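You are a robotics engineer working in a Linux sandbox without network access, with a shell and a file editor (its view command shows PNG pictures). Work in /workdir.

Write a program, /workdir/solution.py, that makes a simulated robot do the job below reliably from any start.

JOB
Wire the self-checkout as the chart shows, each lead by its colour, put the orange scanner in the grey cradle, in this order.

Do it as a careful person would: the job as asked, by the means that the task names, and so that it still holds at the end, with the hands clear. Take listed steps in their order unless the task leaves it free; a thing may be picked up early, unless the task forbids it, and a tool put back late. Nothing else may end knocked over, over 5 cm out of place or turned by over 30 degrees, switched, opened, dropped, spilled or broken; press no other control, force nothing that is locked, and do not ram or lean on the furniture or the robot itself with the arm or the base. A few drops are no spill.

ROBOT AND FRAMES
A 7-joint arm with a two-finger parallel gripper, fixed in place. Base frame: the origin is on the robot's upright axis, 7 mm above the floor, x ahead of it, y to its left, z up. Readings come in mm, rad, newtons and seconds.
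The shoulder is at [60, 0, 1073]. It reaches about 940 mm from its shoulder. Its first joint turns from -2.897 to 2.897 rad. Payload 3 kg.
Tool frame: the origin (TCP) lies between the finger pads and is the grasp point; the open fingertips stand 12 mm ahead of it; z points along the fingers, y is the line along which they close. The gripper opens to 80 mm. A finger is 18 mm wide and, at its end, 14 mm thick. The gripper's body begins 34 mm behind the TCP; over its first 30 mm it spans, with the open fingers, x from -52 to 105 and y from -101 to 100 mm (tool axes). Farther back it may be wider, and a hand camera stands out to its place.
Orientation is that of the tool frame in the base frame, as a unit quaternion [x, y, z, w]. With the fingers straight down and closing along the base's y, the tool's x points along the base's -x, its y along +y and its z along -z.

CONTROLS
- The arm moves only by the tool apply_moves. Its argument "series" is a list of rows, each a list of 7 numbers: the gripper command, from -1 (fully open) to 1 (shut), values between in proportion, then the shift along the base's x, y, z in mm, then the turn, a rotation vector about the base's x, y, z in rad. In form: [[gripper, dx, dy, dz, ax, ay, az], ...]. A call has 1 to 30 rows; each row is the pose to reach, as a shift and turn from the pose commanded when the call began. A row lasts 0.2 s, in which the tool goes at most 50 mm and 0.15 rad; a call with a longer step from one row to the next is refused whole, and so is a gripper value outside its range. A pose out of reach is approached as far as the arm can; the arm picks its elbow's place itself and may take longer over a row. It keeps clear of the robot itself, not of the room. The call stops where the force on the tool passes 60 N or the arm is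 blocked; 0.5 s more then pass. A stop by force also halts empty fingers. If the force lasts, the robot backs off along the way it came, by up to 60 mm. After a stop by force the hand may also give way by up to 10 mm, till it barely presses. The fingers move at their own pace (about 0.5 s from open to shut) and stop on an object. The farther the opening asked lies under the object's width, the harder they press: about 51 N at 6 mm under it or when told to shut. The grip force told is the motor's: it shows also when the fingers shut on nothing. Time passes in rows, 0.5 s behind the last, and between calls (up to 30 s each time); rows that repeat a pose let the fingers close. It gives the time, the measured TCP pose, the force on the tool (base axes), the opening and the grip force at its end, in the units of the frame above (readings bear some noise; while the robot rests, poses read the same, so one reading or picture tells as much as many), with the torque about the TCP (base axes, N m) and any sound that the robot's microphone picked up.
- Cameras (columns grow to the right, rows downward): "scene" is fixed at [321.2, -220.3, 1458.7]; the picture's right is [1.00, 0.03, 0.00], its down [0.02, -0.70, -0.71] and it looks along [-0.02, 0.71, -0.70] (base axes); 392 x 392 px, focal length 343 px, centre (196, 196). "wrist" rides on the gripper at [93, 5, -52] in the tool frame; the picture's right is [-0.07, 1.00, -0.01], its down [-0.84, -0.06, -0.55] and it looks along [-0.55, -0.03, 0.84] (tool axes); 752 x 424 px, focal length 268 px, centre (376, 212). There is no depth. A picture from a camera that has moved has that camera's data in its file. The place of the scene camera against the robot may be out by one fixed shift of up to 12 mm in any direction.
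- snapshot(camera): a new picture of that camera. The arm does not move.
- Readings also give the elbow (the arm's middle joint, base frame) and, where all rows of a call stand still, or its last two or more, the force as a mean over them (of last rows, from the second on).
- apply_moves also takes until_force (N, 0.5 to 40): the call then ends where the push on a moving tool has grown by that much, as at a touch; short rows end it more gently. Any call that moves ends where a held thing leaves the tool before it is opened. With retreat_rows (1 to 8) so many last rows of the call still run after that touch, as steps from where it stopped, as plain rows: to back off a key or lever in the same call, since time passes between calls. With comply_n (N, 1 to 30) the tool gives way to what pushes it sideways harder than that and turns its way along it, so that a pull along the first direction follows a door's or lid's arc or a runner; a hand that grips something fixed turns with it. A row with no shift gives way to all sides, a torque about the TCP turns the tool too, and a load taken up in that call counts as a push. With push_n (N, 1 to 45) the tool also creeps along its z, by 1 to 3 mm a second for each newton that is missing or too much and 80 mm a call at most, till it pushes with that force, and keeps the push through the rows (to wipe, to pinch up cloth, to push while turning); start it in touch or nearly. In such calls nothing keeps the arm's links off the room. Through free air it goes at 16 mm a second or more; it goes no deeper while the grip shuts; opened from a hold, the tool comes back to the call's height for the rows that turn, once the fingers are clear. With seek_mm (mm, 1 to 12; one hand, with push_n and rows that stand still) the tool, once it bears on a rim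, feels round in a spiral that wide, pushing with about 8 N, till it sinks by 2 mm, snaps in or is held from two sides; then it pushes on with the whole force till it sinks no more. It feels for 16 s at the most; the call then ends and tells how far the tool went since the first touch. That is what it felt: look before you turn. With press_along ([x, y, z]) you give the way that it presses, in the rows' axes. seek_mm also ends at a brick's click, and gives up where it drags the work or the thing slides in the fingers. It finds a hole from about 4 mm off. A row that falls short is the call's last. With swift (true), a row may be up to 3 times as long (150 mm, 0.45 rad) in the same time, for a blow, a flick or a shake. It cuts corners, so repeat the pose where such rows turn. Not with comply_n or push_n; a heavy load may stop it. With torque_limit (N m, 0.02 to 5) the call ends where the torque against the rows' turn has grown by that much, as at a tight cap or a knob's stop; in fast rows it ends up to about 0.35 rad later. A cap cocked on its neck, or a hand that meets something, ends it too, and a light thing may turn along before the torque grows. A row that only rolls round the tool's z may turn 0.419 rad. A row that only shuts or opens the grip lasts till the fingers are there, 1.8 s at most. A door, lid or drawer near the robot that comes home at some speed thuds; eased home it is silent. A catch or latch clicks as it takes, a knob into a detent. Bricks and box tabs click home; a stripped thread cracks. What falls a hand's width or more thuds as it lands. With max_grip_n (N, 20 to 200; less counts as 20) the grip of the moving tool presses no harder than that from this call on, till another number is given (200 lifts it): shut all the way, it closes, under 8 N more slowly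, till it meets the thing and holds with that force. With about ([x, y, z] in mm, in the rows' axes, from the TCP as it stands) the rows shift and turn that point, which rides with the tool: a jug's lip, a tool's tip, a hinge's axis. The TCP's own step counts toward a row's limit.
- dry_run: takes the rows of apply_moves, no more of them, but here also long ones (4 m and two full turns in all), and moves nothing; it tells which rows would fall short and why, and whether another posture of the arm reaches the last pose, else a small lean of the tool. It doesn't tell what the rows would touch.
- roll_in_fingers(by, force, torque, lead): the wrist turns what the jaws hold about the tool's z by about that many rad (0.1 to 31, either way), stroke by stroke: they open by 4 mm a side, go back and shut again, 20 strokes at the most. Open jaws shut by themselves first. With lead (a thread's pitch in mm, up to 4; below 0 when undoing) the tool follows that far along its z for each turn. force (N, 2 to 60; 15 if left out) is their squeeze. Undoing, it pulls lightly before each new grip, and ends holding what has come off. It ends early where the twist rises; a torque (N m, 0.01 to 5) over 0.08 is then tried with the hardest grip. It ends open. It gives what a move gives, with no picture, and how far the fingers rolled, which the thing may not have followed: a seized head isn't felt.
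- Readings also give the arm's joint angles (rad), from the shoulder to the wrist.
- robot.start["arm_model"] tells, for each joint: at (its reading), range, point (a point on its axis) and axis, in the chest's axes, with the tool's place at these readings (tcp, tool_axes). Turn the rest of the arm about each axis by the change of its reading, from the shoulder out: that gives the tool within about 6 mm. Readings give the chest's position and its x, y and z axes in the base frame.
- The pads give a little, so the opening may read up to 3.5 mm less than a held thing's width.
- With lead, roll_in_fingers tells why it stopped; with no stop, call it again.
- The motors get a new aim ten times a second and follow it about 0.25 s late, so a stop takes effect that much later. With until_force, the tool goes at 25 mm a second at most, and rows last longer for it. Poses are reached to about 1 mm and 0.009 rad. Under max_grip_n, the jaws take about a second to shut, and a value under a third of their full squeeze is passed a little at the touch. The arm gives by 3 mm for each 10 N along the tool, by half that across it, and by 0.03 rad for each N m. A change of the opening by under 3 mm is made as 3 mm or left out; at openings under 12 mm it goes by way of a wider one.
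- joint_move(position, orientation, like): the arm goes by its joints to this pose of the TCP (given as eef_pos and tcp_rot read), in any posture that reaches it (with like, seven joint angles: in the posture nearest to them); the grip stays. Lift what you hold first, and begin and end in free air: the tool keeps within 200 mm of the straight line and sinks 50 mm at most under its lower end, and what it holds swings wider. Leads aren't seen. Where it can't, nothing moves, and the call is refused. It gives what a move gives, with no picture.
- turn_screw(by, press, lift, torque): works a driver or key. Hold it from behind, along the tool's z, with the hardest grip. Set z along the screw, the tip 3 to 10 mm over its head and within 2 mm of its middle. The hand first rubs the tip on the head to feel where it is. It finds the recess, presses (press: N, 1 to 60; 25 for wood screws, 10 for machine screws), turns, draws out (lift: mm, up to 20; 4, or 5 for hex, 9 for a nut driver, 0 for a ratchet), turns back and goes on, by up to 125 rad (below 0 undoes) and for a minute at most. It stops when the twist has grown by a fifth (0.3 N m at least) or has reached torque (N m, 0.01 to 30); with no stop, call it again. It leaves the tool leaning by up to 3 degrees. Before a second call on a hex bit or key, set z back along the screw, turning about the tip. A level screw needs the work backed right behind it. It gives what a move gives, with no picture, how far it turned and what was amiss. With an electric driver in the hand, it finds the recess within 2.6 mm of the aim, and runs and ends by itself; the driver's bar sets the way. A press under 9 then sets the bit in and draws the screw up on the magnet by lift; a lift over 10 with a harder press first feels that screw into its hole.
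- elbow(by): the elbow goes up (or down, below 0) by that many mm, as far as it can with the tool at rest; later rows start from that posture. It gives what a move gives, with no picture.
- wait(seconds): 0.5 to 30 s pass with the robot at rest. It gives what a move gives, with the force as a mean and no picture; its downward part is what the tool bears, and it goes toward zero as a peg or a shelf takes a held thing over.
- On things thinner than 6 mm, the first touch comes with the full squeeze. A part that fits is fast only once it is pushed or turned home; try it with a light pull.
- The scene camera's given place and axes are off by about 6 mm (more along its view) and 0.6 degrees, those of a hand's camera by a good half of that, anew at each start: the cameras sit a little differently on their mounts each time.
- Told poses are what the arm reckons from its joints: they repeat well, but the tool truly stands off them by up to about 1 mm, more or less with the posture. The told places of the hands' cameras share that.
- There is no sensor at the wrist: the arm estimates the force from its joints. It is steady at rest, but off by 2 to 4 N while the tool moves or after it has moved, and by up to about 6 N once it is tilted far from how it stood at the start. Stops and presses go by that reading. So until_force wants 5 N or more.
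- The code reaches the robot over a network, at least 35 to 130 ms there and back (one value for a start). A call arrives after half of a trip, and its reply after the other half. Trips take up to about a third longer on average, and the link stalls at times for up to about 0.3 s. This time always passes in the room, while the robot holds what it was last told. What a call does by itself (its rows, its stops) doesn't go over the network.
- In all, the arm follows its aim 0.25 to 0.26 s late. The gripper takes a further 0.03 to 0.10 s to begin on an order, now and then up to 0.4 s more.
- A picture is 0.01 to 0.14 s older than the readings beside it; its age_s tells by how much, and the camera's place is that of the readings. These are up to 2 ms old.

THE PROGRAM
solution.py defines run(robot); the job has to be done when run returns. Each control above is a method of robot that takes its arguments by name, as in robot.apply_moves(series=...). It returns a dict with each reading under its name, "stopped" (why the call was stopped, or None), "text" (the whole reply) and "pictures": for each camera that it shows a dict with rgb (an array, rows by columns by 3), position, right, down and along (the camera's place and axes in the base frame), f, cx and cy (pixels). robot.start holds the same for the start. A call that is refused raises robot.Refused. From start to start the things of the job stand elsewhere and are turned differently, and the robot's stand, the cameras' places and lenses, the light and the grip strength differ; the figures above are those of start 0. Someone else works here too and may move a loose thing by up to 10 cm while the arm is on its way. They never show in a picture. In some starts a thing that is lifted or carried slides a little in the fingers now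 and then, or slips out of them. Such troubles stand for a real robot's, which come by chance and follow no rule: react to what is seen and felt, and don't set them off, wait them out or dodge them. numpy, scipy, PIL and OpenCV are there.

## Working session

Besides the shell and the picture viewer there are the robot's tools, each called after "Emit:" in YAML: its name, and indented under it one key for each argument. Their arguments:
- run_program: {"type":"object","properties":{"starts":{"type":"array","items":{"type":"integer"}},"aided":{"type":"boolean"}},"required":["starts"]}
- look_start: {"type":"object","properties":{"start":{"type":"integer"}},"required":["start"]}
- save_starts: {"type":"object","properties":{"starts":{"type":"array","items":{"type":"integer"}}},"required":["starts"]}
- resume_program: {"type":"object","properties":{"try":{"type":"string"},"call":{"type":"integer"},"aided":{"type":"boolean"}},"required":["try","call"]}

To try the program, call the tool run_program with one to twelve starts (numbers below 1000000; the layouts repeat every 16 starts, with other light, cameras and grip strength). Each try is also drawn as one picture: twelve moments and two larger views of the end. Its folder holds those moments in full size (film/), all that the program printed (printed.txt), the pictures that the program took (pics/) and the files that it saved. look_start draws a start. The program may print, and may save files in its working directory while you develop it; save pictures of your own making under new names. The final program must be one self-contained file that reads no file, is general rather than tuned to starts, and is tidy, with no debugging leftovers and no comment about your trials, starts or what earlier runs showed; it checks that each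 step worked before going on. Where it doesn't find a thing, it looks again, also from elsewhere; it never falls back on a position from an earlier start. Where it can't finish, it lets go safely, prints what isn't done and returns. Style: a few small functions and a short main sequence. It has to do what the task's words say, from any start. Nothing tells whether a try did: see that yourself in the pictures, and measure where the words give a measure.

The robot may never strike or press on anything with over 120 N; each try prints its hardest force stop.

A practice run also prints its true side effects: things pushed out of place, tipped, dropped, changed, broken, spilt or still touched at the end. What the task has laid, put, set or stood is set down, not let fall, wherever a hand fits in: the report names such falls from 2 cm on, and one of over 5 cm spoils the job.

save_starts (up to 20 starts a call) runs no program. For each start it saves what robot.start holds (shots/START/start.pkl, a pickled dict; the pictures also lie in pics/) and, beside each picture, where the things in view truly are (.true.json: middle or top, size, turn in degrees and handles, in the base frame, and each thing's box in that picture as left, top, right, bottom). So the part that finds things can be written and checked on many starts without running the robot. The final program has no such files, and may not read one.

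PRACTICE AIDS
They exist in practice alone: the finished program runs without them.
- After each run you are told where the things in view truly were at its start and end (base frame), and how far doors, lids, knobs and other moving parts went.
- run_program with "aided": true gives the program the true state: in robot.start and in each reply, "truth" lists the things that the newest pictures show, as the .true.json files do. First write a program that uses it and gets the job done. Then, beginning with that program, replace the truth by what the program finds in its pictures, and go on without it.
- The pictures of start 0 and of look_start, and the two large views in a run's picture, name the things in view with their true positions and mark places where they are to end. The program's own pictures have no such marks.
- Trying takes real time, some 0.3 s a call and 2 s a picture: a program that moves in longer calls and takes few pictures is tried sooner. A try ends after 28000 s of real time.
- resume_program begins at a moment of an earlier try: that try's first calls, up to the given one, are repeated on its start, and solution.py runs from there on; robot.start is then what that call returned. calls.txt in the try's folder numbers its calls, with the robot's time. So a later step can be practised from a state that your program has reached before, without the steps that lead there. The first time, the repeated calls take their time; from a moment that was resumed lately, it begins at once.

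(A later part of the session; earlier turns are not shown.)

```bash
cd /workdir; cat > solution.py <<'EOF'
import numpy as np, time, pickle
from scipy.spatial.transform import Rotation as Rot

def tool(yaw, tilt):
    d=np.array([np.cos(yaw),np.sin(yaw),0]); up=np.array([0,0,1.])
    z=d*np.sin(tilt)-up*np.cos(tilt); x=d*np.cos(tilt)+up*np.sin(tilt)
    return np.column_stack([x,np.cross(z,x),z])

class Arm:
    def __init__(s,robot):
        s.r=robot; s.last=robot.start; s.g=-1; s.yaw=-np.pi; s.tilt=0
    @property
    def p(s): return np.array(s.last['eef_pos'])
    @property
    def R(s): return Rot.from_quat(s.last['tcp_rot']).as_matrix()
    def go(s,p,yaw,tilt,step=40,**kw):
        d=p-s.p
        n=int(max(np.linalg.norm(d)/step,np.hypot(yaw-s.yaw,tilt-s.tilt)/.135))+1
        if n>30:
            s.go(s.p+d/2,(yaw+s.yaw)/2,(tilt+s.tilt)/2); return s.go(p,yaw,tilt)
        rows=[[s.g,*(d*k/n),*Rot.from_matrix(tool(s.yaw+(yaw-s.yaw)*k/n,s.tilt+(tilt-s.tilt)*k/n)@s.R.T).as_rotvec()] for k in range(1,n+1)]
        t0=time.time()
        s.last=s.r.apply_moves(series=rows,**kw); s.yaw=yaw; s.tilt=tilt; R=tool(yaw,tilt)
        print('go',n,'err',np.round(s.p-p,1),np.round(Rot.from_matrix(R@s.R.T).as_rotvec(),3),s.last['stopped'],s.last['joint angles'],list(s.last['pictures']),s.last['t'],s.last['force'],round(time.time()-t0,1))

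def run(robot):
    a=Arm(robot); log=[]
    T=robot.start['truth']
    c=[t for t in T if t['name']=='grey cradle'][0]
    yaw=np.radians(c['yaw']+90); n=np.array([np.cos(yaw),np.sin(yaw),0]); u=np.array([n[1],-n[0],0]); Z=np.array([0,0,1.])
    o=np.array(c['top'])-46*Z-62*n
    def snap(cam='wrist'):
        t0=time.time(); r=robot.snapshot(camera=cam); log.append(r); print('snap',round(time.time()-t0,1)); return r
    D=np.radians
    a.go(o-130*u-150*n+200*Z,yaw-np.pi,D(-15)); r=snap(); print(r['text'], r.keys())
    for x in (-130,0,100,170,240,350,480):
        a.go(o+x*u-45*n+75*Z,yaw-np.pi,D(-20)); snap()
        if x in(350,): snap('scene')
    print(a.last['text'])
    a.go(o+250*u-200*n+150*Z,yaw-np.pi,0)
    for t in T:
        if 'plug' in t['name']:
            c=np.array(t['centre']); y=D(t['yaw']+90); az=np.arctan2(c[1],c[0]-60)
            y=az+D(29)-(az+D(29)-y)%(2*np.pi); d=np.array([np.cos(y),np.sin(y),0])
            a.go(c+100*Z,y,D(0))
            a.go(c+20*Z,y,D(-15)); snap()
            a.go(c+20*Z,y,D(25)); snap()
            a.go(c+100*Z,y,D(25))
    a.go(o+250*u-200*n+150*Z,yaw,D(25))
    a.g=0.55
    for x in (480,350,170,0,-130):
        a.go(o+x*u-115*n+50*Z,yaw,D(30)); snap()
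        if x in(170,-130): snap('scene')
    pickle.dump(log,open('log.pkl','wb'))
EOF
```

```text
(no output)
```

Emit:
run_program:
  starts: [11]
  aided: true

```text
start 11: the program crashed; ended at 39 s after 37 calls; force stops 0; side effects: none; picture: runs/003_start11/film.png
truly, at the start (base frame, mm): red lead middle [364.0, 123.0, 751.0]; red plug middle [302.0, 274.0, 756.0], turned -6.0 degrees; red plug middle [371.0, 261.0, 756.0], turned 29.0 degrees; yellow lead middle [124.0, 561.0, 752.0]; yellow plug middle [196.0, 463.0, 756.0], turned -85.0 degrees; yellow plug middle [281.0, 505.0, 756.0], turned -90.0 degrees; green lead middle [31.0, 535.0, 752.0]; green plug middle [35.0, 404.0, 756.0], turned -140.0 degrees; green plug middle [171.0, 415.0, 756.0], turned -137.0 degrees; blue lead middle [452.0, 353.0, 752.0]; blue plug middle [317.0, 427.0, 757.0], turned 79.0 degrees; blue plug middle [350.0, 443.0, 757.0], turned 87.0 degrees; orange scanner middle [217.0, 330.0, 763.0], turned -62.0 degrees; grey cradle top [252.0, 684.0, 796.0], turned -42.0 degrees
truly, at the end (base frame, mm): red lead middle [364.0, 123.0, 751.0]; red plug middle [302.0, 274.0, 756.0], turned -6.0 degrees; red plug middle [371.0, 261.0, 756.0], turned 29.0 degrees; yellow lead middle [124.0, 561.0, 752.0]; yellow plug middle [196.0, 463.0, 756.0], turned -85.0 degrees; yellow plug middle [281.0, 505.0, 756.0], turned -90.0 degrees; green lead middle [31.0, 535.0, 752.0]; green plug middle [35.0, 404.0, 756.0], turned -140.0 degrees; green plug middle [171.0, 415.0, 756.0], turned -137.0 degrees; blue lead middle [452.0, 353.0, 752.0]; blue plug middle [317.0, 427.0, 757.0], turned 79.0 degrees; blue plug middle [350.0, 443.0, 757.0],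 turned 87.0 degrees; orange scanner middle [217.0, 330.0, 763.0], turned -62.0 degrees; grey cradle top [252.0, 684.0, 796.0], turned -42.0 degrees; wiring chart middle [483.0, 773.0, 879.0], turned -43.0 degrees
276, 0.993, 2.772, 0.436, 0.562, -0.136] [] 13.8 [-0.6, 0.0, -0.8] 1.4
go 19 err [1.  0.  0.4] [-0.007 -0.001  0.003] None [-0.529, -0.45, 1.566, 2.766, 0.934, 0.578, 1.871] [] 18.2 [-0.4, -0.3, 1.2] 2.6
go 3 err [0.  0.2 0. ] [ 0.004  0.    -0.002] None [-0.932, -0.737, 2.068, 2.585, 0.953, 0.702, 1.951] [] 19.4 [1.0, -0.3, 1.7] 0.9
snap 0.5
go 6 err [-0.3 -0.8  0.4] [-0.003  0.006 -0.001] None [-1.203, -0.459, 2.206, 2.712, 2.094, 0.583, 0.75] [] 21.2 [-2.0, 1.9, -1.3] 1.1
snap 0.5
go 2 err [-0.3  0.4 -0.3] [-0.001 -0.006 -0.   ] None [-1.045, 0.075, 2.009, 2.803, 1.642, 0.145, 1.012] [] 22.3 [-1.0, 1.9, -0.8] 0.6
go 6 err [ 0.4 -0.5 -0.3] [0.001 0.002 0.001] None [-1.377, -0.077, 2.107, 2.707, 0.166, 0.401, 1.644] [] 24.1 [-0.9, -0.9, -1.3] 1.1
go 2 err [-0.2  0.   0.6] [-0.003 -0.002 -0.006] None [-1.417, -0.504, 2.346, 2.615, 0.417, 0.304, 1.627] [] 25.1 [0.2, -0.2, 2.9] 0.8
snap 1.4
go 6 err [-0.1  0.8 -0.4] [0.003 0.004 0.003] None [-2.051, -0.361, 2.731, 2.55, 1.326, 0.583, 0.527] [] 27.0 [-1.3, -0.7, -0.4] 1.1
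snap 0.5
go 3 err [-0.3 -0.6 -0.1] [ 0.004 -0.004 -0.   ] None [-1.766, -0.082, 2.4, 2.653, 0.967, 0.604, 0.843] [] 28.3 [-1.0, 0.7, -1.3] 0.8
go 16 err [ 0.8 -0.1  0.8] [ 0.001 -0.001 -0.   ] None [-1.4, -0.188, 2.44, 2.491, 0.169, 0.735, -0.187] [] 32.0 [1.5, -0.8, 0.5] 2.2
go 16 err [-0.5 -0.1 -1. ] [-0.     0.002 -0.003] None [-1.159, -0.265, 2.485, 2.45, 0.333, 0.503, -2.182] [] 35.8 [0.5, -0.8, 0.5] 2.4
go 2 err [-0.3  0.7  0.1] [ 0.001 -0.005 -0.002] None [-1.262, -0.553, 2.543, 2.279, 0.925, 0.719, -2.7] [] 36.8 [-0.4, 0.1, -0.2] 0.6
snap 0.5
go 6 err [ 0.1 -0.1  0.8] [ 0.013 -0.161  0.006] None [-0.923, -0.625, 2.417, 2.442, 0.588, 0.225, -2.197] [] 38.9 [-1.0, 0.2, 1.8] 1.3
snap 0.6
Traceback (most recent call last):
  File "solution.py", line 48, in run
    a.go(c+100*Z,y,D(25))
    ~~~~^^^^^^^^^^^^^^^^^
  File "solution.py", line 23, in go
    s.last=s.r.apply_moves(series=rows,**kw); s.yaw=yaw; s.tilt=tilt; R=tool(yaw,tilt)
           ~~~~~~~~~~~~~~~^^^^^^^^^^^^^^^^^^
Refused: row 1 steps farther than a row can; nothing moved
```

```bash
cd /workdir; cat runs/003_start11/printed.txt; ls runs/003_start11 runs/003_start11/*/; head -20 runs/003_start11/calls.txt
```

```text
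go 7 err [-0.4  0.3 -0.4] [-0.002  0.001 -0.004] None [1.555, 0.281, 0.122, 2.08, -0.387, 0.637, 1.124] [] 1.9 [0.1, 0.6, 0.4] 1.2
snap 0.5
taken dict_keys(['stopped', 'text', 'taken', 'truth', 'pictures'])
go 5 err [0.1 0.  0.8] [ 0.003 -0.     0.002] None [1.567, 0.686, -0.026, 1.81, -0.52, 0.433, 1.166] [] 3.7 [0.7, 1.1, 0.0] 1.0
snap 0.5
go 4 err [ 0.3 -0.8 -0.5] [-0.001  0.     0.001] None [1.438, 0.525, -0.096, 2.131, -0.6, 0.22, 1.094] [] 5.2 [0.4, 1.0, -0.1] 0.9
snap 0.6
go 3 err [0.1 0.1 0. ] [-0.002 -0.002 -0.001] None [1.304, 0.447, -0.14, 2.293, -0.648, 0.094, 0.986] [] 6.4 [-2.8, 0.7, 1.6] 0.7
snap 0.5
go 2 err [-0.8 -0.   0.5] [-0.001  0.001 -0.001] None [1.168, 0.41, -0.141, 2.375, -0.668, 0.023, 0.873] [] 7.5 [-1.8, 0.8, 1.0] 0.6
snap 0.6
go 2 err [ 0.1  0.5 -0.2] [-0.001  0.    -0.001] None [0.974, 0.393, -0.094, 2.424, -0.674, -0.03, 0.73] [] 8.8 [1.1, 2.3, 1.5] 0.7
snap 0.4
go 3 err [-0.2 -0.6 -0.8] [-0.001  0.001 -0.001] None [0.536, 0.396, 0.11, 2.442, -0.665, -0.045, 0.461] [] 10.0 [1.4, 1.4, 0.0] 0.7
snap 0.5
snap 0.4
go 4 err [0.3 0.1 0.3] [ 0.003 -0.001  0.006] None [0.002, 0.476, 0.408, 2.36, -0.616, 0.038, 0.12] [] 11.6 [0.8, 0.0, 1.0] 0.9
snap 0.5
t: 11.6
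eef_pos: [537.4, 283.4, 825.3]
tcp_rot: [-0.398, 0.901, 0.069, 0.158]
force: [0.8, 0.0, 1.0]
ft_torque: [0.03, 0.13, 0.05]
grip_width: 80.0
grip_force: 0.1
joint angles: [0.002, 0.476, 0.408, 2.36, -0.616, 0.038, 0.12]
elbow: [271.8, 33.0, 1319.0]
joints allow a turn about the tool's z of: [3.316, -4.189]
chest position: [-0.1, -0.0, 1073.0]
chest axes: [[1.0, -0.0001, -0.0001], [0.0001, 1.0, 0.0], [0.0001, 0.0, 1.0]]
go 8 err [-0.1  0.5 -0.5] [-0.002  0.005 -0.   ] None [0.103, -0.276, 0.993, 2.772, 0.436, 0.562, -0.136] [] 13.8 [-0.6, 0.0, -0.8] 1.4
go 19 err [1.  0.  0.4] [-0.007 -0.001  0.003] None [-0.529, -0.45, 1.566, 2.766, 0.934, 0.578, 1.871] [] 18.2 [-0.4, -0.3, 1.2] 2.6
go 3 err [0.  0.2 0. ] [ 0.004  0.    -0.002] None [-0.932, -0.737, 2.068, 2.585, 0.953, 0.702, 1.951] [] 19.4 [1.0, -0.3, 1.7] 0.9
snap 0.5
go 6 err [-0.3 -0.8  0.4] [-0.003  0.006 -0.001] None [-1.203, -0.459, 2.206, 2.712, 2.094, 0.583, 0.75] [] 21.2 [-2.0, 1.9, -1.3] 1.1
snap 0.5
go 2 err [-0.3  0.4 -0.3] [-0.001 -0.006 -0.   ] None [-1.045, 0.075, 2.009, 2.803, 1.642, 0.145, 1.012] [] 22.3 [-1.0, 1.9, -0.8] 0.6
go 6 err [ 0.4 -0.5 -0.3] [0.001 0.002 0.001] None [-1.377, -0.077, 2.107, 2.707, 0.166, 0.401, 1.644] [] 24.1 [-0.9, -0.9, -1.3] 1.1
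go 2 err [-0.2  0.   0.6] [-0.003 -0.002 -0.006] None [-1.417, -0.504, 2.346, 2.615, 0.417, 0.304, 1.627] [] 25.1 [0.2, -0.2, 2.9] 0.8
snap 1.4
go 6 err [-0.1  0.8 -0.4] [0.003 0.004 0.003] None [-2.051, -0.361, 2.731, 2.55, 1.326, 0.583, 0.527] [] 27.0 [-1.3, -0.7, -0.4] 1.1
snap 0.5
go 3 err [-0.3 -0.6 -0.1] [ 0.004 -0.004 -0.   ] None [-1.766, -0.082, 2.4, 2.653, 0.967, 0.604, 0.843] [] 28.3 [-1.0, 0.7, -1.3] 0.8
go 16 err [ 0.8 -0.1  0.8] [ 0.001 -0.001 -0.   ] None [-1.4, -0.188, 2.44, 2.491, 0.169, 0.735, -0.187] [] 32.0 [1.5, -0.8, 0.5] 2.2
go 16 err [-0.5 -0.1 -1. ] [-0.     0.002 -0.003] None [-1.159, -0.265, 2.485, 2.45, 0.333, 0.503, -2.182] [] 35.8 [0.5, -0.8, 0.5] 2.4
go 2 err [-0.3  0.7  0.1] [ 0.001 -0.005 -0.002] None [-1.262, -0.553, 2.543, 2.279, 0.925, 0.719, -2.7] [] 36.8 [-0.4, 0.1, -0.2] 0.6
snap 0.5
go 6 err [ 0.1 -0.1  0.8] [ 0.013 -0.161  0.006] None [-0.923, -0.625, 2.417, 2.442, 0.588, 0.225, -2.197] [] 38.9 [-1.0, 0.2, 1.8] 1.3
snap 0.6
Traceback (most recent call last):
  File "solution.py", line 48, in run
    a.go(c+100*Z,y,D(25))
    ~~~~^^^^^^^^^^^^^^^^^
  File "solution.py", line 23, in go
    s.last=s.r.apply_moves(series=rows,**kw); s.yaw=yaw; s.tilt=tilt; R=tool(yaw,tilt)
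           ~~~~~~~~~~~~~~~^^^^^^^^^^^^^^^^^^
Refused: row 1 steps farther than a row can; nothing moved
runs/003_start11:
calls.txt
film
film.png
pics
printed.txt
solution.py

runs/003_start11/film/:
00_0s.png
01_5s.png
02_5s.png
03_10s.png
04_18s.png
05_18s.png
06_24s.png
07_24s.png
08_32s.png
09_39s.png
10_39s.png
11_39s.png

runs/003_start11/pics/:
000_scene.json
000_scene.png
000_wrist.json
000_wrist.png
002_wrist.json
002_wrist.png
004_wrist.json
004_wrist.png
007_wrist.json
007_wrist.png
009_wrist.json
009_wrist.png
011_wrist.json
011_wrist.png
013_wrist.json
013_wrist.png
015_wrist.json
015_wrist.png
016_scene.json
016_scene.png
018_wrist.json
018_wrist.png
023_wrist.json
023_wrist.png
025_wrist.json
025_wrist.png
030_wrist.json
030_wrist.png
032_wrist.json
032_wrist.png
038_wrist.json
038_wrist.png
041_wrist.json
041_wrist.png
1 1.9 s apply_moves
2 2.0 s snapshot
3 3.7 s apply_moves
4 3.8 s snapshot
5 5.2 s apply_moves
6 5.3 s snapshot
7 6.4 s apply_moves
8 6.5 s snapshot
9 7.5 s apply_moves
10 7.8 s snapshot
11 8.8 s apply_moves
12 8.8 s snapshot
13 10.0 s apply_moves
14 10.1 s snapshot
15 10.2 s snapshot
16 11.6 s apply_moves
17 11.6 s snapshot
18 13.8 s apply_moves
19 18.2 s apply_moves
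20 19.4 s apply_moves
```

View /workdir/runs/003_start11/film.png

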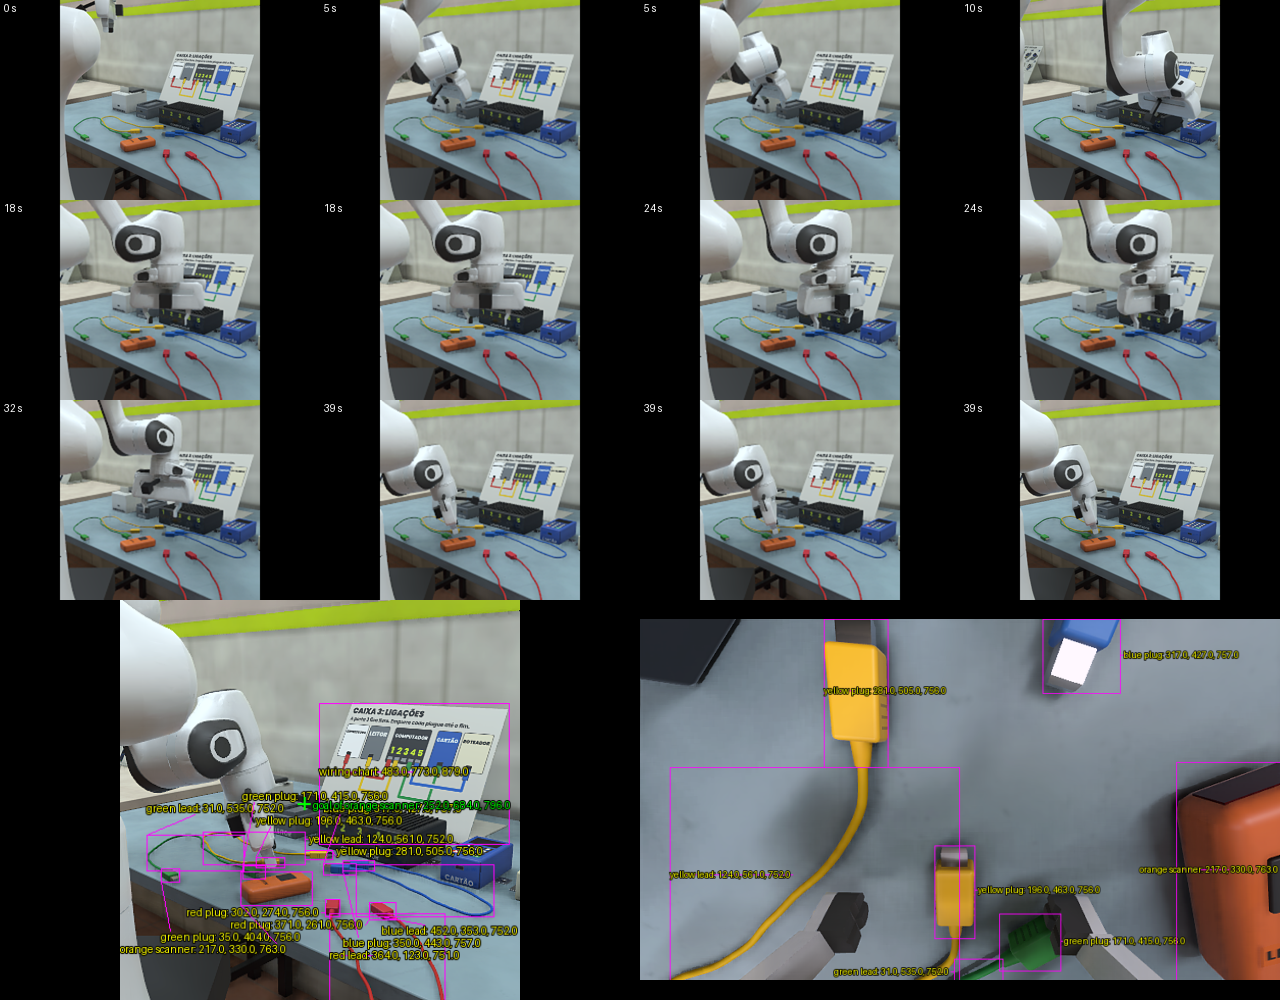

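```bash
cd /workdir; cat > mos.py <<'EOF'
import sys, cv2, numpy as np
def mosaic(ims,cols,out,scale=1):
    ims=[cv2.resize(i,None,fx=scale,fy=scale,interpolation=cv2.INTER_AREA if scale<1 else cv2.INTER_CUBIC) for i in ims]
    ims=[i if i.ndim==3 else np.dstack([i]*3) for i in ims]
    h=max(i.shape[0] for i in ims); w=max(i.shape[1] for i in ims); rows=-(-len(ims)//cols)
    M=np.zeros((rows*h,cols*w,3),np.uint8)
    for k,i in enumerate(ims): M[k//cols*h:k//cols*h+i.shape[0],k%cols*w:k%cols*w+i.shape[1]]=i
    cv2.imwrite(out,M)
if __name__=='__main__':
    out,cols,scale=sys.argv[1],int(sys.argv[2]),float(sys.argv[3]); ims=[]
    for f in sys.argv[4:]:
        i=cv2.imread(f); cv2.putText(i,f.split('/')[-1][:-4],(3,14),0,.5,(255,255,0),1); ims.append(i)
    mosaic(ims,cols,out,scale)
EOF
P=runs/003_start11/pics; python3 mos.py v/a.png 2 1 $P/0{02,04,07,09,11,13,15,18}_wrist.png;  python3 mos.py v/b.png 2 1 $P/0{23,25,30,32,38,41}_wrist.png
```

```text
(no output)
```

View /workdir/v/a.png

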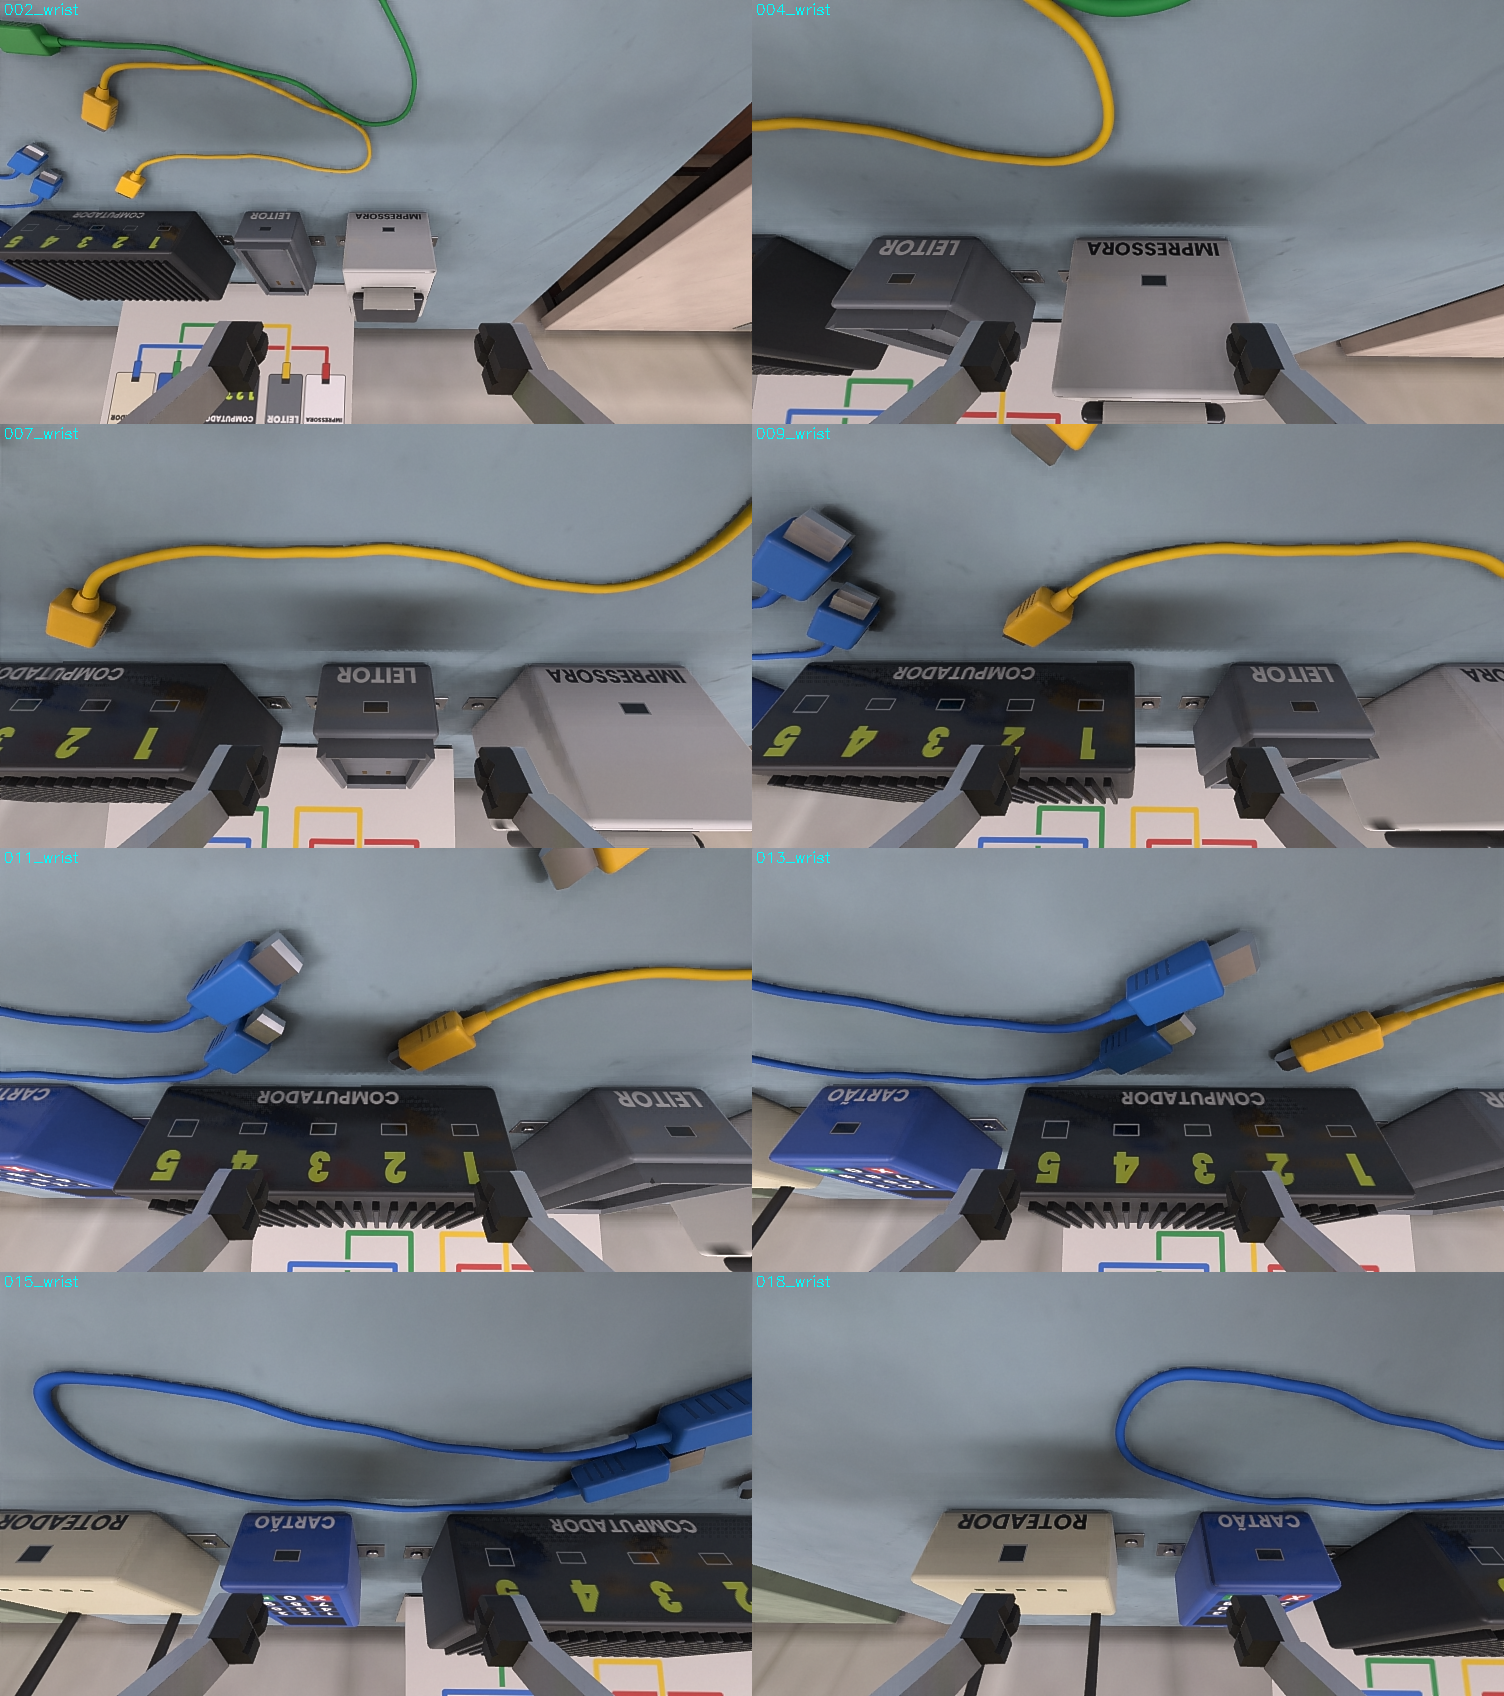

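View /workdir/v/b.png

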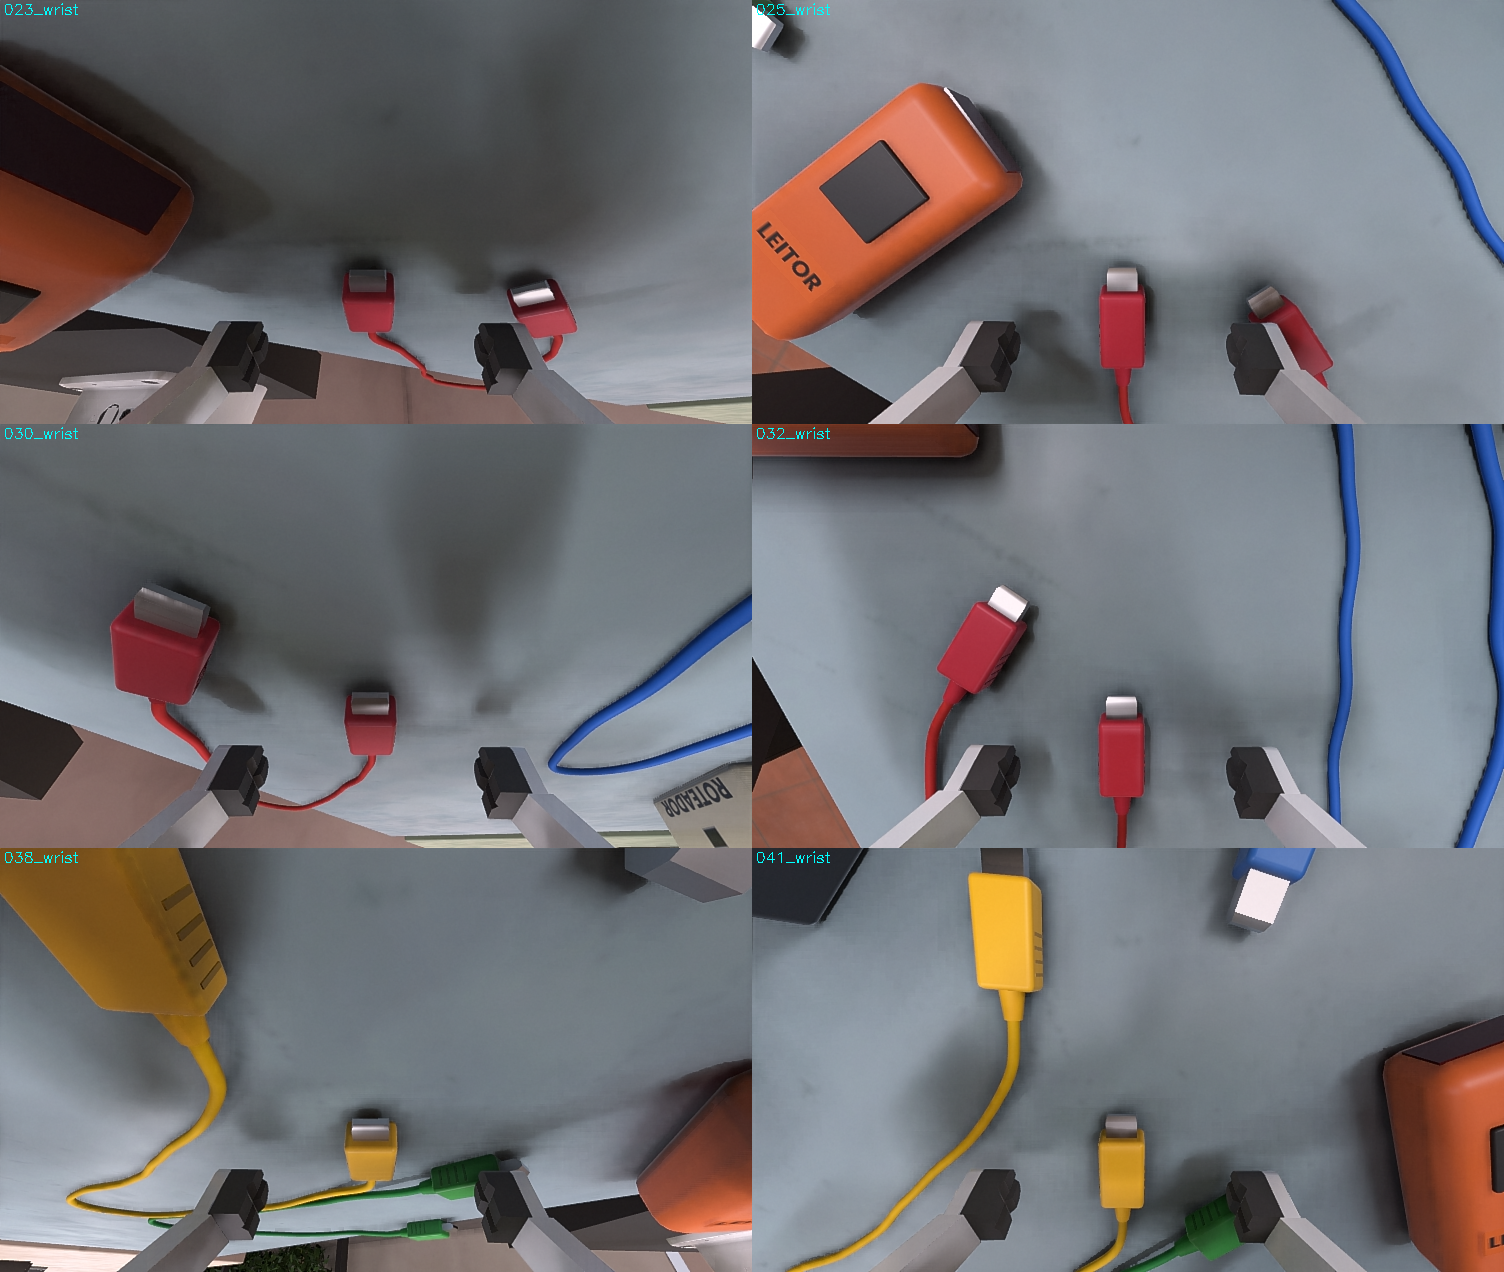

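Emit:
save_starts:
  starts: [16,17,18,19,20,21,22,23,24,25,26,27,28,29,30,31,32,48,100006,500011]

```text
shots/16: start.pkl, pics/000_scene.true.json, pics/000_wrist.true.json
shots/17: start.pkl, pics/000_scene.true.json, pics/000_wrist.true.json
shots/18: start.pkl, pics/000_scene.true.json, pics/000_wrist.true.json
shots/19: start.pkl, pics/000_scene.true.json, pics/000_wrist.true.json
shots/20: start.pkl, pics/000_scene.true.json, pics/000_wrist.true.json
shots/21: start.pkl, pics/000_scene.true.json, pics/000_wrist.true.json
shots/22: start.pkl, pics/000_scene.true.json, pics/000_wrist.true.json
shots/23: start.pkl, pics/000_scene.true.json, pics/000_wrist.true.json
shots/24: start.pkl, pics/000_scene.true.json, pics/000_wrist.true.json
shots/25: start.pkl, pics/000_scene.true.json, pics/000_wrist.true.json
shots/26: start.pkl, pics/000_scene.true.json, pics/000_wrist.true.json
shots/27: start.pkl, pics/000_scene.true.json, pics/000_wrist.true.json
shots/28: start.pkl, pics/000_scene.true.json, pics/000_wrist.true.json
shots/29: start.pkl, pics/000_scene.true.json, pics/000_wrist.true.json
shots/30: start.pkl, pics/000_scene.true.json, pics/000_wrist.true.json
shots/31: start.pkl, pics/000_scene.true.json, pics/000_wrist.true.json
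shots/32: start.pkl, pics/000_scene.true.json, pics/000_wrist.true.json
shots/48: start.pkl, pics/000_scene.true.json, pics/000_wrist.true.json
shots/100006: start.pkl, pics/000_scene.true.json, pics/000_wrist.true.json
shots/500011: start.pkl, pics/000_scene.true.json, pics/000_wrist.true.json
```

```bash
cd /workdir; python3 -c "
import json
for s in [0,16,32,48,6,22,100006,11,27,500011,2,18]:
    a=json.load(open(f'shots/{s}/pics/000_scene.true.json'))['things']
    print('---',s, [(t.get('centre',t.get('top')),t['yaw']) for t in a if 'lead' not in t['name']], [t['size'] for t in a if 'lead' not in t['name']][-4:])
"
python3 -c "
import pickle, numpy as np, cv2
ims=[];ws=[]
for s in range(16,32):
    d=pickle.load(open(f'shots/{s}/start.pkl','rb'))
    ims.append(d['pictures']['scene']['rgb'][...,::-1]); ws.append(d['pictures']['wrist']['rgb'][...,::-1])
    p=d['pictures']['scene']; w=d['pictures']['wrist']
    print(s,d['eef_pos'],p['position'],p['along'],p['f'],w['f'],w['position']-d['eef_pos'],w['along'],w['right'],w['rgb'].shape)
cv2.imwrite('v/scenes.png',np.vstack([np.hstack(ims[i*4:i*4+4]) for i in range(4)]))
cv2.imwrite('v/wrists0.png',cv2.resize(np.vstack([np.hstack(ws[i*4:i*4+4]) for i in range(4)]),None,fx=.6,fy=.6,interpolation=cv2.INTER_AREA))
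"
```

```text
--- 0 [([331.0, 231.0, 739.0], 37.0), ([414.0, 239.0, 739.0], 10.0), ([193.0, 591.0, 739.0], -148.0), ([243.0, 604.0, 739.0], -112.0), ([287.0, 484.0, 739.0], -132.0), ([324.0, 525.0, 739.0], -132.0), ([451.0, 341.0, 740.0], 80.0), ([473.0, 387.0, 740.0], 89.0), ([365.0, 386.0, 746.0], -47.0), ([360.0, 698.0, 779.0], -47.0)] [[17.0, 14.0, 55.0], [17.0, 14.0, 55.0], [44.0, 104.0, 26.0], [52.0, 112.0]]
--- 16 [([332.0, 230.0, 739.0], 33.0), ([414.0, 240.0, 739.0], 16.0), ([204.0, 592.0, 739.0], -138.0), ([243.0, 604.0, 739.0], -112.0), ([287.0, 484.0, 739.0], -132.0), ([324.0, 525.0, 739.0], -132.0), ([450.0, 342.0, 740.0], 77.0), ([470.0, 389.0, 740.0], 82.0), ([365.0, 386.0, 746.0], -47.0), ([360.0, 698.0, 779.0], -47.0)] [[17.0, 14.0, 55.0], [17.0, 14.0, 55.0], [44.0, 104.0, 26.0], [52.0, 112.0]]
--- 32 [([332.0, 230.0, 739.0], 34.0), ([414.0, 240.0, 739.0], 16.0), ([196.0, 590.0, 739.0], -145.0), ([243.0, 604.0, 739.0], -112.0), ([288.0, 484.0, 739.0], -132.0), ([325.0, 525.0, 739.0], -132.0), ([450.0, 342.0, 740.0], 77.0), ([470.0, 390.0, 740.0], 80.0), ([365.0, 386.0, 746.0], -47.0), ([360.0, 698.0, 779.0], -47.0)] [[17.0, 14.0, 55.0], [17.0, 14.0, 55.0], [44.0, 104.0, 26.0], [52.0, 112.0]]
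--- 48 [([332.0, 230.0, 739.0], 34.0), ([414.0, 240.0, 739.0], 16.0), ([195.0, 591.0, 739.0], -146.0), ([243.0, 604.0, 739.0], -112.0), ([288.0, 484.0, 739.0], -132.0), ([325.0, 525.0, 739.0], -132.0), ([450.0, 342.0, 740.0], 77.0), ([470.0, 389.0, 740.0], 81.0), ([365.0, 386.0, 746.0], -47.0), ([360.0, 698.0, 779.0], -47.0)] [[17.0, 14.0, 55.0], [17.0, 14.0, 55.0], [44.0, 104.0, 26.0], [52.0, 112.0]]
--- 6 [([443.0, -57.0, 752.0], -5.0), ([498.0, -62.0, 752.0], -6.0), ([505.0, 134.0, 752.0], -133.0), ([553.0, 194.0, 752.0], -176.0), ([402.0, -30.0, 752.0], 164.0), ([400.0, 13.0, 752.0], 171.0), ([545.0, -180.0, 755.0], -16.0), ([570.0, -162.0, 753.0], -25.0), ([585.0, -31.0, 759.0], -163.0), ([691.0, 207.0, 792.0], -91.0)] [[17.0, 14.0, 55.0], [17.0, 14.0, 55.0], [44.0, 104.0, 26.0], [52.0, 112.0]]
--- 22 [([443.0, -57.0, 752.0], -5.0), ([498.0, -62.0, 752.0], -6.0), ([505.0, 134.0, 752.0], -132.0), ([553.0, 194.0, 752.0], -176.0), ([402.0, -30.0, 752.0], 163.0), ([400.0, 13.0, 752.0], 171.0), ([545.0, -180.0, 755.0], -16.0), ([571.0, -162.0, 753.0], -25.0), ([585.0, -30.0, 759.0], -163.0), ([691.0, 207.0, 792.0], -91.0)] [[17.0, 14.0, 55.0], [17.0, 14.0, 55.0], [44.0, 104.0, 26.0], [52.0, 112.0]]
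--- 100006 [([443.0, -57.0, 752.0], -5.0), ([498.0, -62.0, 752.0], -6.0), ([505.0, 134.0, 752.0], -134.0), ([553.0, 194.0, 752.0], -175.0), ([404.0, -30.0, 752.0], 164.0), ([401.0, 13.0, 752.0], 171.0), ([546.0, -178.0, 755.0], -17.0), ([571.0, -163.0, 753.0], -26.0), ([585.0, -31.0, 759.0], -163.0), ([691.0, 207.0, 792.0], -91.0)] [[17.0, 14.0, 55.0], [17.0, 14.0, 55.0], [44.0, 104.0, 26.0], [52.0, 112.0]]
--- 11 [([302.0, 274.0, 756.0], -6.0), ([371.0, 261.0, 756.0], 29.0), ([196.0, 463.0, 756.0], -85.0), ([281.0, 505.0, 756.0], -90.0), ([35.0, 404.0, 756.0], -140.0), ([171.0, 415.0, 756.0], -137.0), ([317.0, 427.0, 757.0], 79.0), ([350.0, 443.0, 757.0], 87.0), ([217.0, 330.0, 763.0], -62.0), ([252.0, 684.0, 796.0], -42.0)] [[17.0, 14.0, 55.0], [17.0, 14.0, 55.0], [44.0, 104.0, 26.0], [52.0, 112.0]]
--- 27 [([302.0, 274.0, 756.0], -9.0), ([371.0, 261.0, 756.0], 35.0), ([195.0, 465.0, 756.0], -80.0), ([282.0, 506.0, 756.0], -84.0), ([35.0, 404.0, 756.0], -141.0), ([172.0, 414.0, 756.0], -133.0), ([318.0, 427.0, 757.0], 79.0), ([351.0, 443.0, 757.0], 87.0), ([217.0, 330.0, 763.0], -62.0), ([252.0, 684.0, 796.0], -42.0)] [[17.0, 14.0, 55.0], [17.0, 14.0, 55.0], [44.0, 104.0, 26.0], [52.0, 112.0]]
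--- 500011 [([302.0, 273.0, 756.0], -3.0), ([371.0, 260.0, 756.0], 30.0), ([196.0, 464.0, 756.0], -83.0), ([281.0, 506.0, 756.0], -88.0), ([35.0, 403.0, 756.0], -140.0), ([172.0, 417.0, 756.0], -135.0), ([318.0, 426.0, 757.0], 78.0), ([351.0, 443.0, 757.0], 87.0), ([217.0, 330.0, 763.0], -62.0), ([252.0, 684.0, 796.0], -42.0), ([484.0, 773.0, 879.0], -43.0)] [[17.0, 14.0, 55.0], [44.0, 104.0, 26.0], [52.0, 112.0], [408.0, 187.0, 258.0]]
--- 2 [([464.0, 157.0, 747.0], 72.0), ([449.0, 230.0, 747.0], 51.0), ([334.0, 425.0, 747.0], -142.0), ([338.0, 449.0, 747.0], -125.0), ([351.0, 246.0, 747.0], -160.0), ([311.0, 269.0, 747.0], -135.0), ([511.0, 210.0, 748.0], 10.0), ([508.0, 306.0, 748.0], 45.0), ([428.0, 347.0, 754.0], -10.0), ([393.0, 634.0, 787.0], -40.0)] [[17.0, 14.0, 55.0], [17.0, 14.0, 55.0], [44.0, 104.0, 26.0], [52.0, 112.0]]
--- 18 [([473.0, 143.0, 747.0], 87.0), ([450.0, 229.0, 747.0], 52.0), ([336.0, 426.0, 747.0], -140.0), ([337.0, 452.0, 747.0], -124.0), ([351.0, 246.0, 747.0], -160.0), ([311.0, 270.0, 747.0], -134.0), ([513.0, 209.0, 748.0], 10.0), ([508.0, 306.0, 748.0], 45.0), ([428.0, 347.0, 754.0], -10.0), ([393.0, 634.0, 787.0], -40.0)] [[17.0, 14.0, 55.0], [17.0, 14.0, 55.0], [44.0, 104.0, 26.0], [52.0, 112.0]]
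16 [20.3, 423.8, 1039.4] [ 267.8 -202.8 1473.2] [ 0.0651  0.6993 -0.7118] 385.5 260.3 [-93.6  -0.7  53.8] [ 0.5991 -0.0325 -0.8001] [-0.0641  0.994  -0.0885] (424, 752, 3)
17 [77.7, 495.4, 1054.4] [ 913.6 -913.2 1888.4] [-0.2701  0.7487 -0.6054] 538.5 308.8 [-88.6  -4.4  49.8] [ 0.5592 -0.001  -0.829 ] [0.0669 0.9968 0.0439] (424, 752, 3)
18 [246.4, 429.7, 1100.7] [-340.6  297.6 1429.6] [ 0.8064  0.0072 -0.5914] 358.9 278.5 [-88.7   6.3  47.5] [ 0.6258  0.0499 -0.7784] [0.0087 0.9974 0.0709] (424, 752, 3)
19 [140.2, 463.0, 1024.6] [ 508.5 -601.1 1616.2] [-0.0323  0.8054 -0.5918] 538.5 269.1 [-91.1   2.4  53.1] [ 0.5737  0.0346 -0.8184] [-0.0824  0.9964 -0.0157] (424, 752, 3)
20 [356.4, 431.5, 1049.2] [ 476.6 -357.3 1377.6] [-0.0758  0.8018 -0.5927] 393.6 252.9 [-89.4  -2.6  48.3] [ 0.5804 -0.0105 -0.8143] [-0.0699  0.9956 -0.0627] (424, 752, 3)
21 [415.7, 22.5, 1028.4] [-563.6  737.  1613.2] [ 0.7725 -0.2645 -0.5773] 533.1 273.8 [-88.5   3.8  48.9] [ 0.5009  0.0119 -0.8655] [0.0849 0.9944 0.0628] (424, 752, 3)
22 [435.6, -57.8, 1076.3] [ 202.3  653.6 1474.2] [ 0.296  -0.6873 -0.6634] 358.5 249.1 [-87.   -3.7  49.5] [ 0.5107  0.0445 -0.8586] [-0.0518  0.9984  0.0209] (424, 752, 3)
23 [380.4, 410.6, 1052.6] [-305.   685.5 1400. ] [ 0.7566 -0.2602 -0.5999] 332.6 278.7 [-95.4  -1.5  53. ] [ 0.5658 -0.0566 -0.8226] [ 0.055   0.998  -0.0309] (424, 752, 3)
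24 [325.3, 423.3, 1102.0] [-337.2  536.7 1438.3] [ 0.7648 -0.0866 -0.6385] 355.5 273.1 [-91.3  -0.2  50.7] [ 0.5535 -0.0115 -0.8328] [0.09   0.9949 0.0462] (424, 752, 3)
25 [463.3, 143.5, 1017.9] [-439.3  440.2 1437.6] [ 0.8103 -0.036  -0.5849] 406.9 286.4 [-90.6  -4.8  53.3] [ 4.975e-01  7.000e-04 -8.675e-01] [-0.0155  0.9999 -0.0081] (424, 752, 3)
26 [411.6, 256.6, 1027.5] [-394.8  686.2 1439.5] [ 0.7423 -0.2087 -0.6367] 369.3 279.5 [-84.9   3.6  47.3] [ 0.5391  0.0558 -0.8404] [0.04   0.995  0.0918] (424, 752, 3)
27 [373.3, 147.5, 1024.0] [-812.7  733.4 1517. ] [ 0.8425 -0.2181 -0.4925] 538.5 288.6 [-85.5  -1.8  48. ] [ 0.5473 -0.0469 -0.8356] [ 0.0553  0.9983 -0.0197] (424, 752, 3)
28 [146.5, 466.8, 1005.4] [ 262.1 -234.5 1401.1] [ 0.0644  0.7954 -0.6026] 404.9 248.3 [-84.5   4.   47.6] [ 0.5378 -0.0691 -0.8402] [ 0.0767  0.9965 -0.0329] (424, 752, 3)
29 [185.5, 379.7, 1013.3] [-113.9  754.9 1607.1] [ 0.5532 -0.2106 -0.806 ] 470.6 284.0 [-92.2  -2.8  49.6] [ 0.6084 -0.058  -0.7916] [ 0.0398  0.9983 -0.0426] (424, 752, 3)
30 [170.3, 521.1, 1110.1] [ 760.7 -716.  1560.8] [-0.2492  0.7951 -0.553 ] 538.5 266.3 [-90.6  -2.7  47.7] [ 0.6082  0.0044 -0.7938] [-0.0625  0.9972 -0.0423] (424, 752, 3)
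31 [395.8, 109.0, 1102.4] [-295.4  497.7 1588.9] [ 0.644  -0.0936 -0.7592] 354.6 265.4 [-91.1  -5.4  49.8] [ 0.5266 -0.0397 -0.8492] [0.1014 0.9947 0.0164] (424, 752, 3)
```

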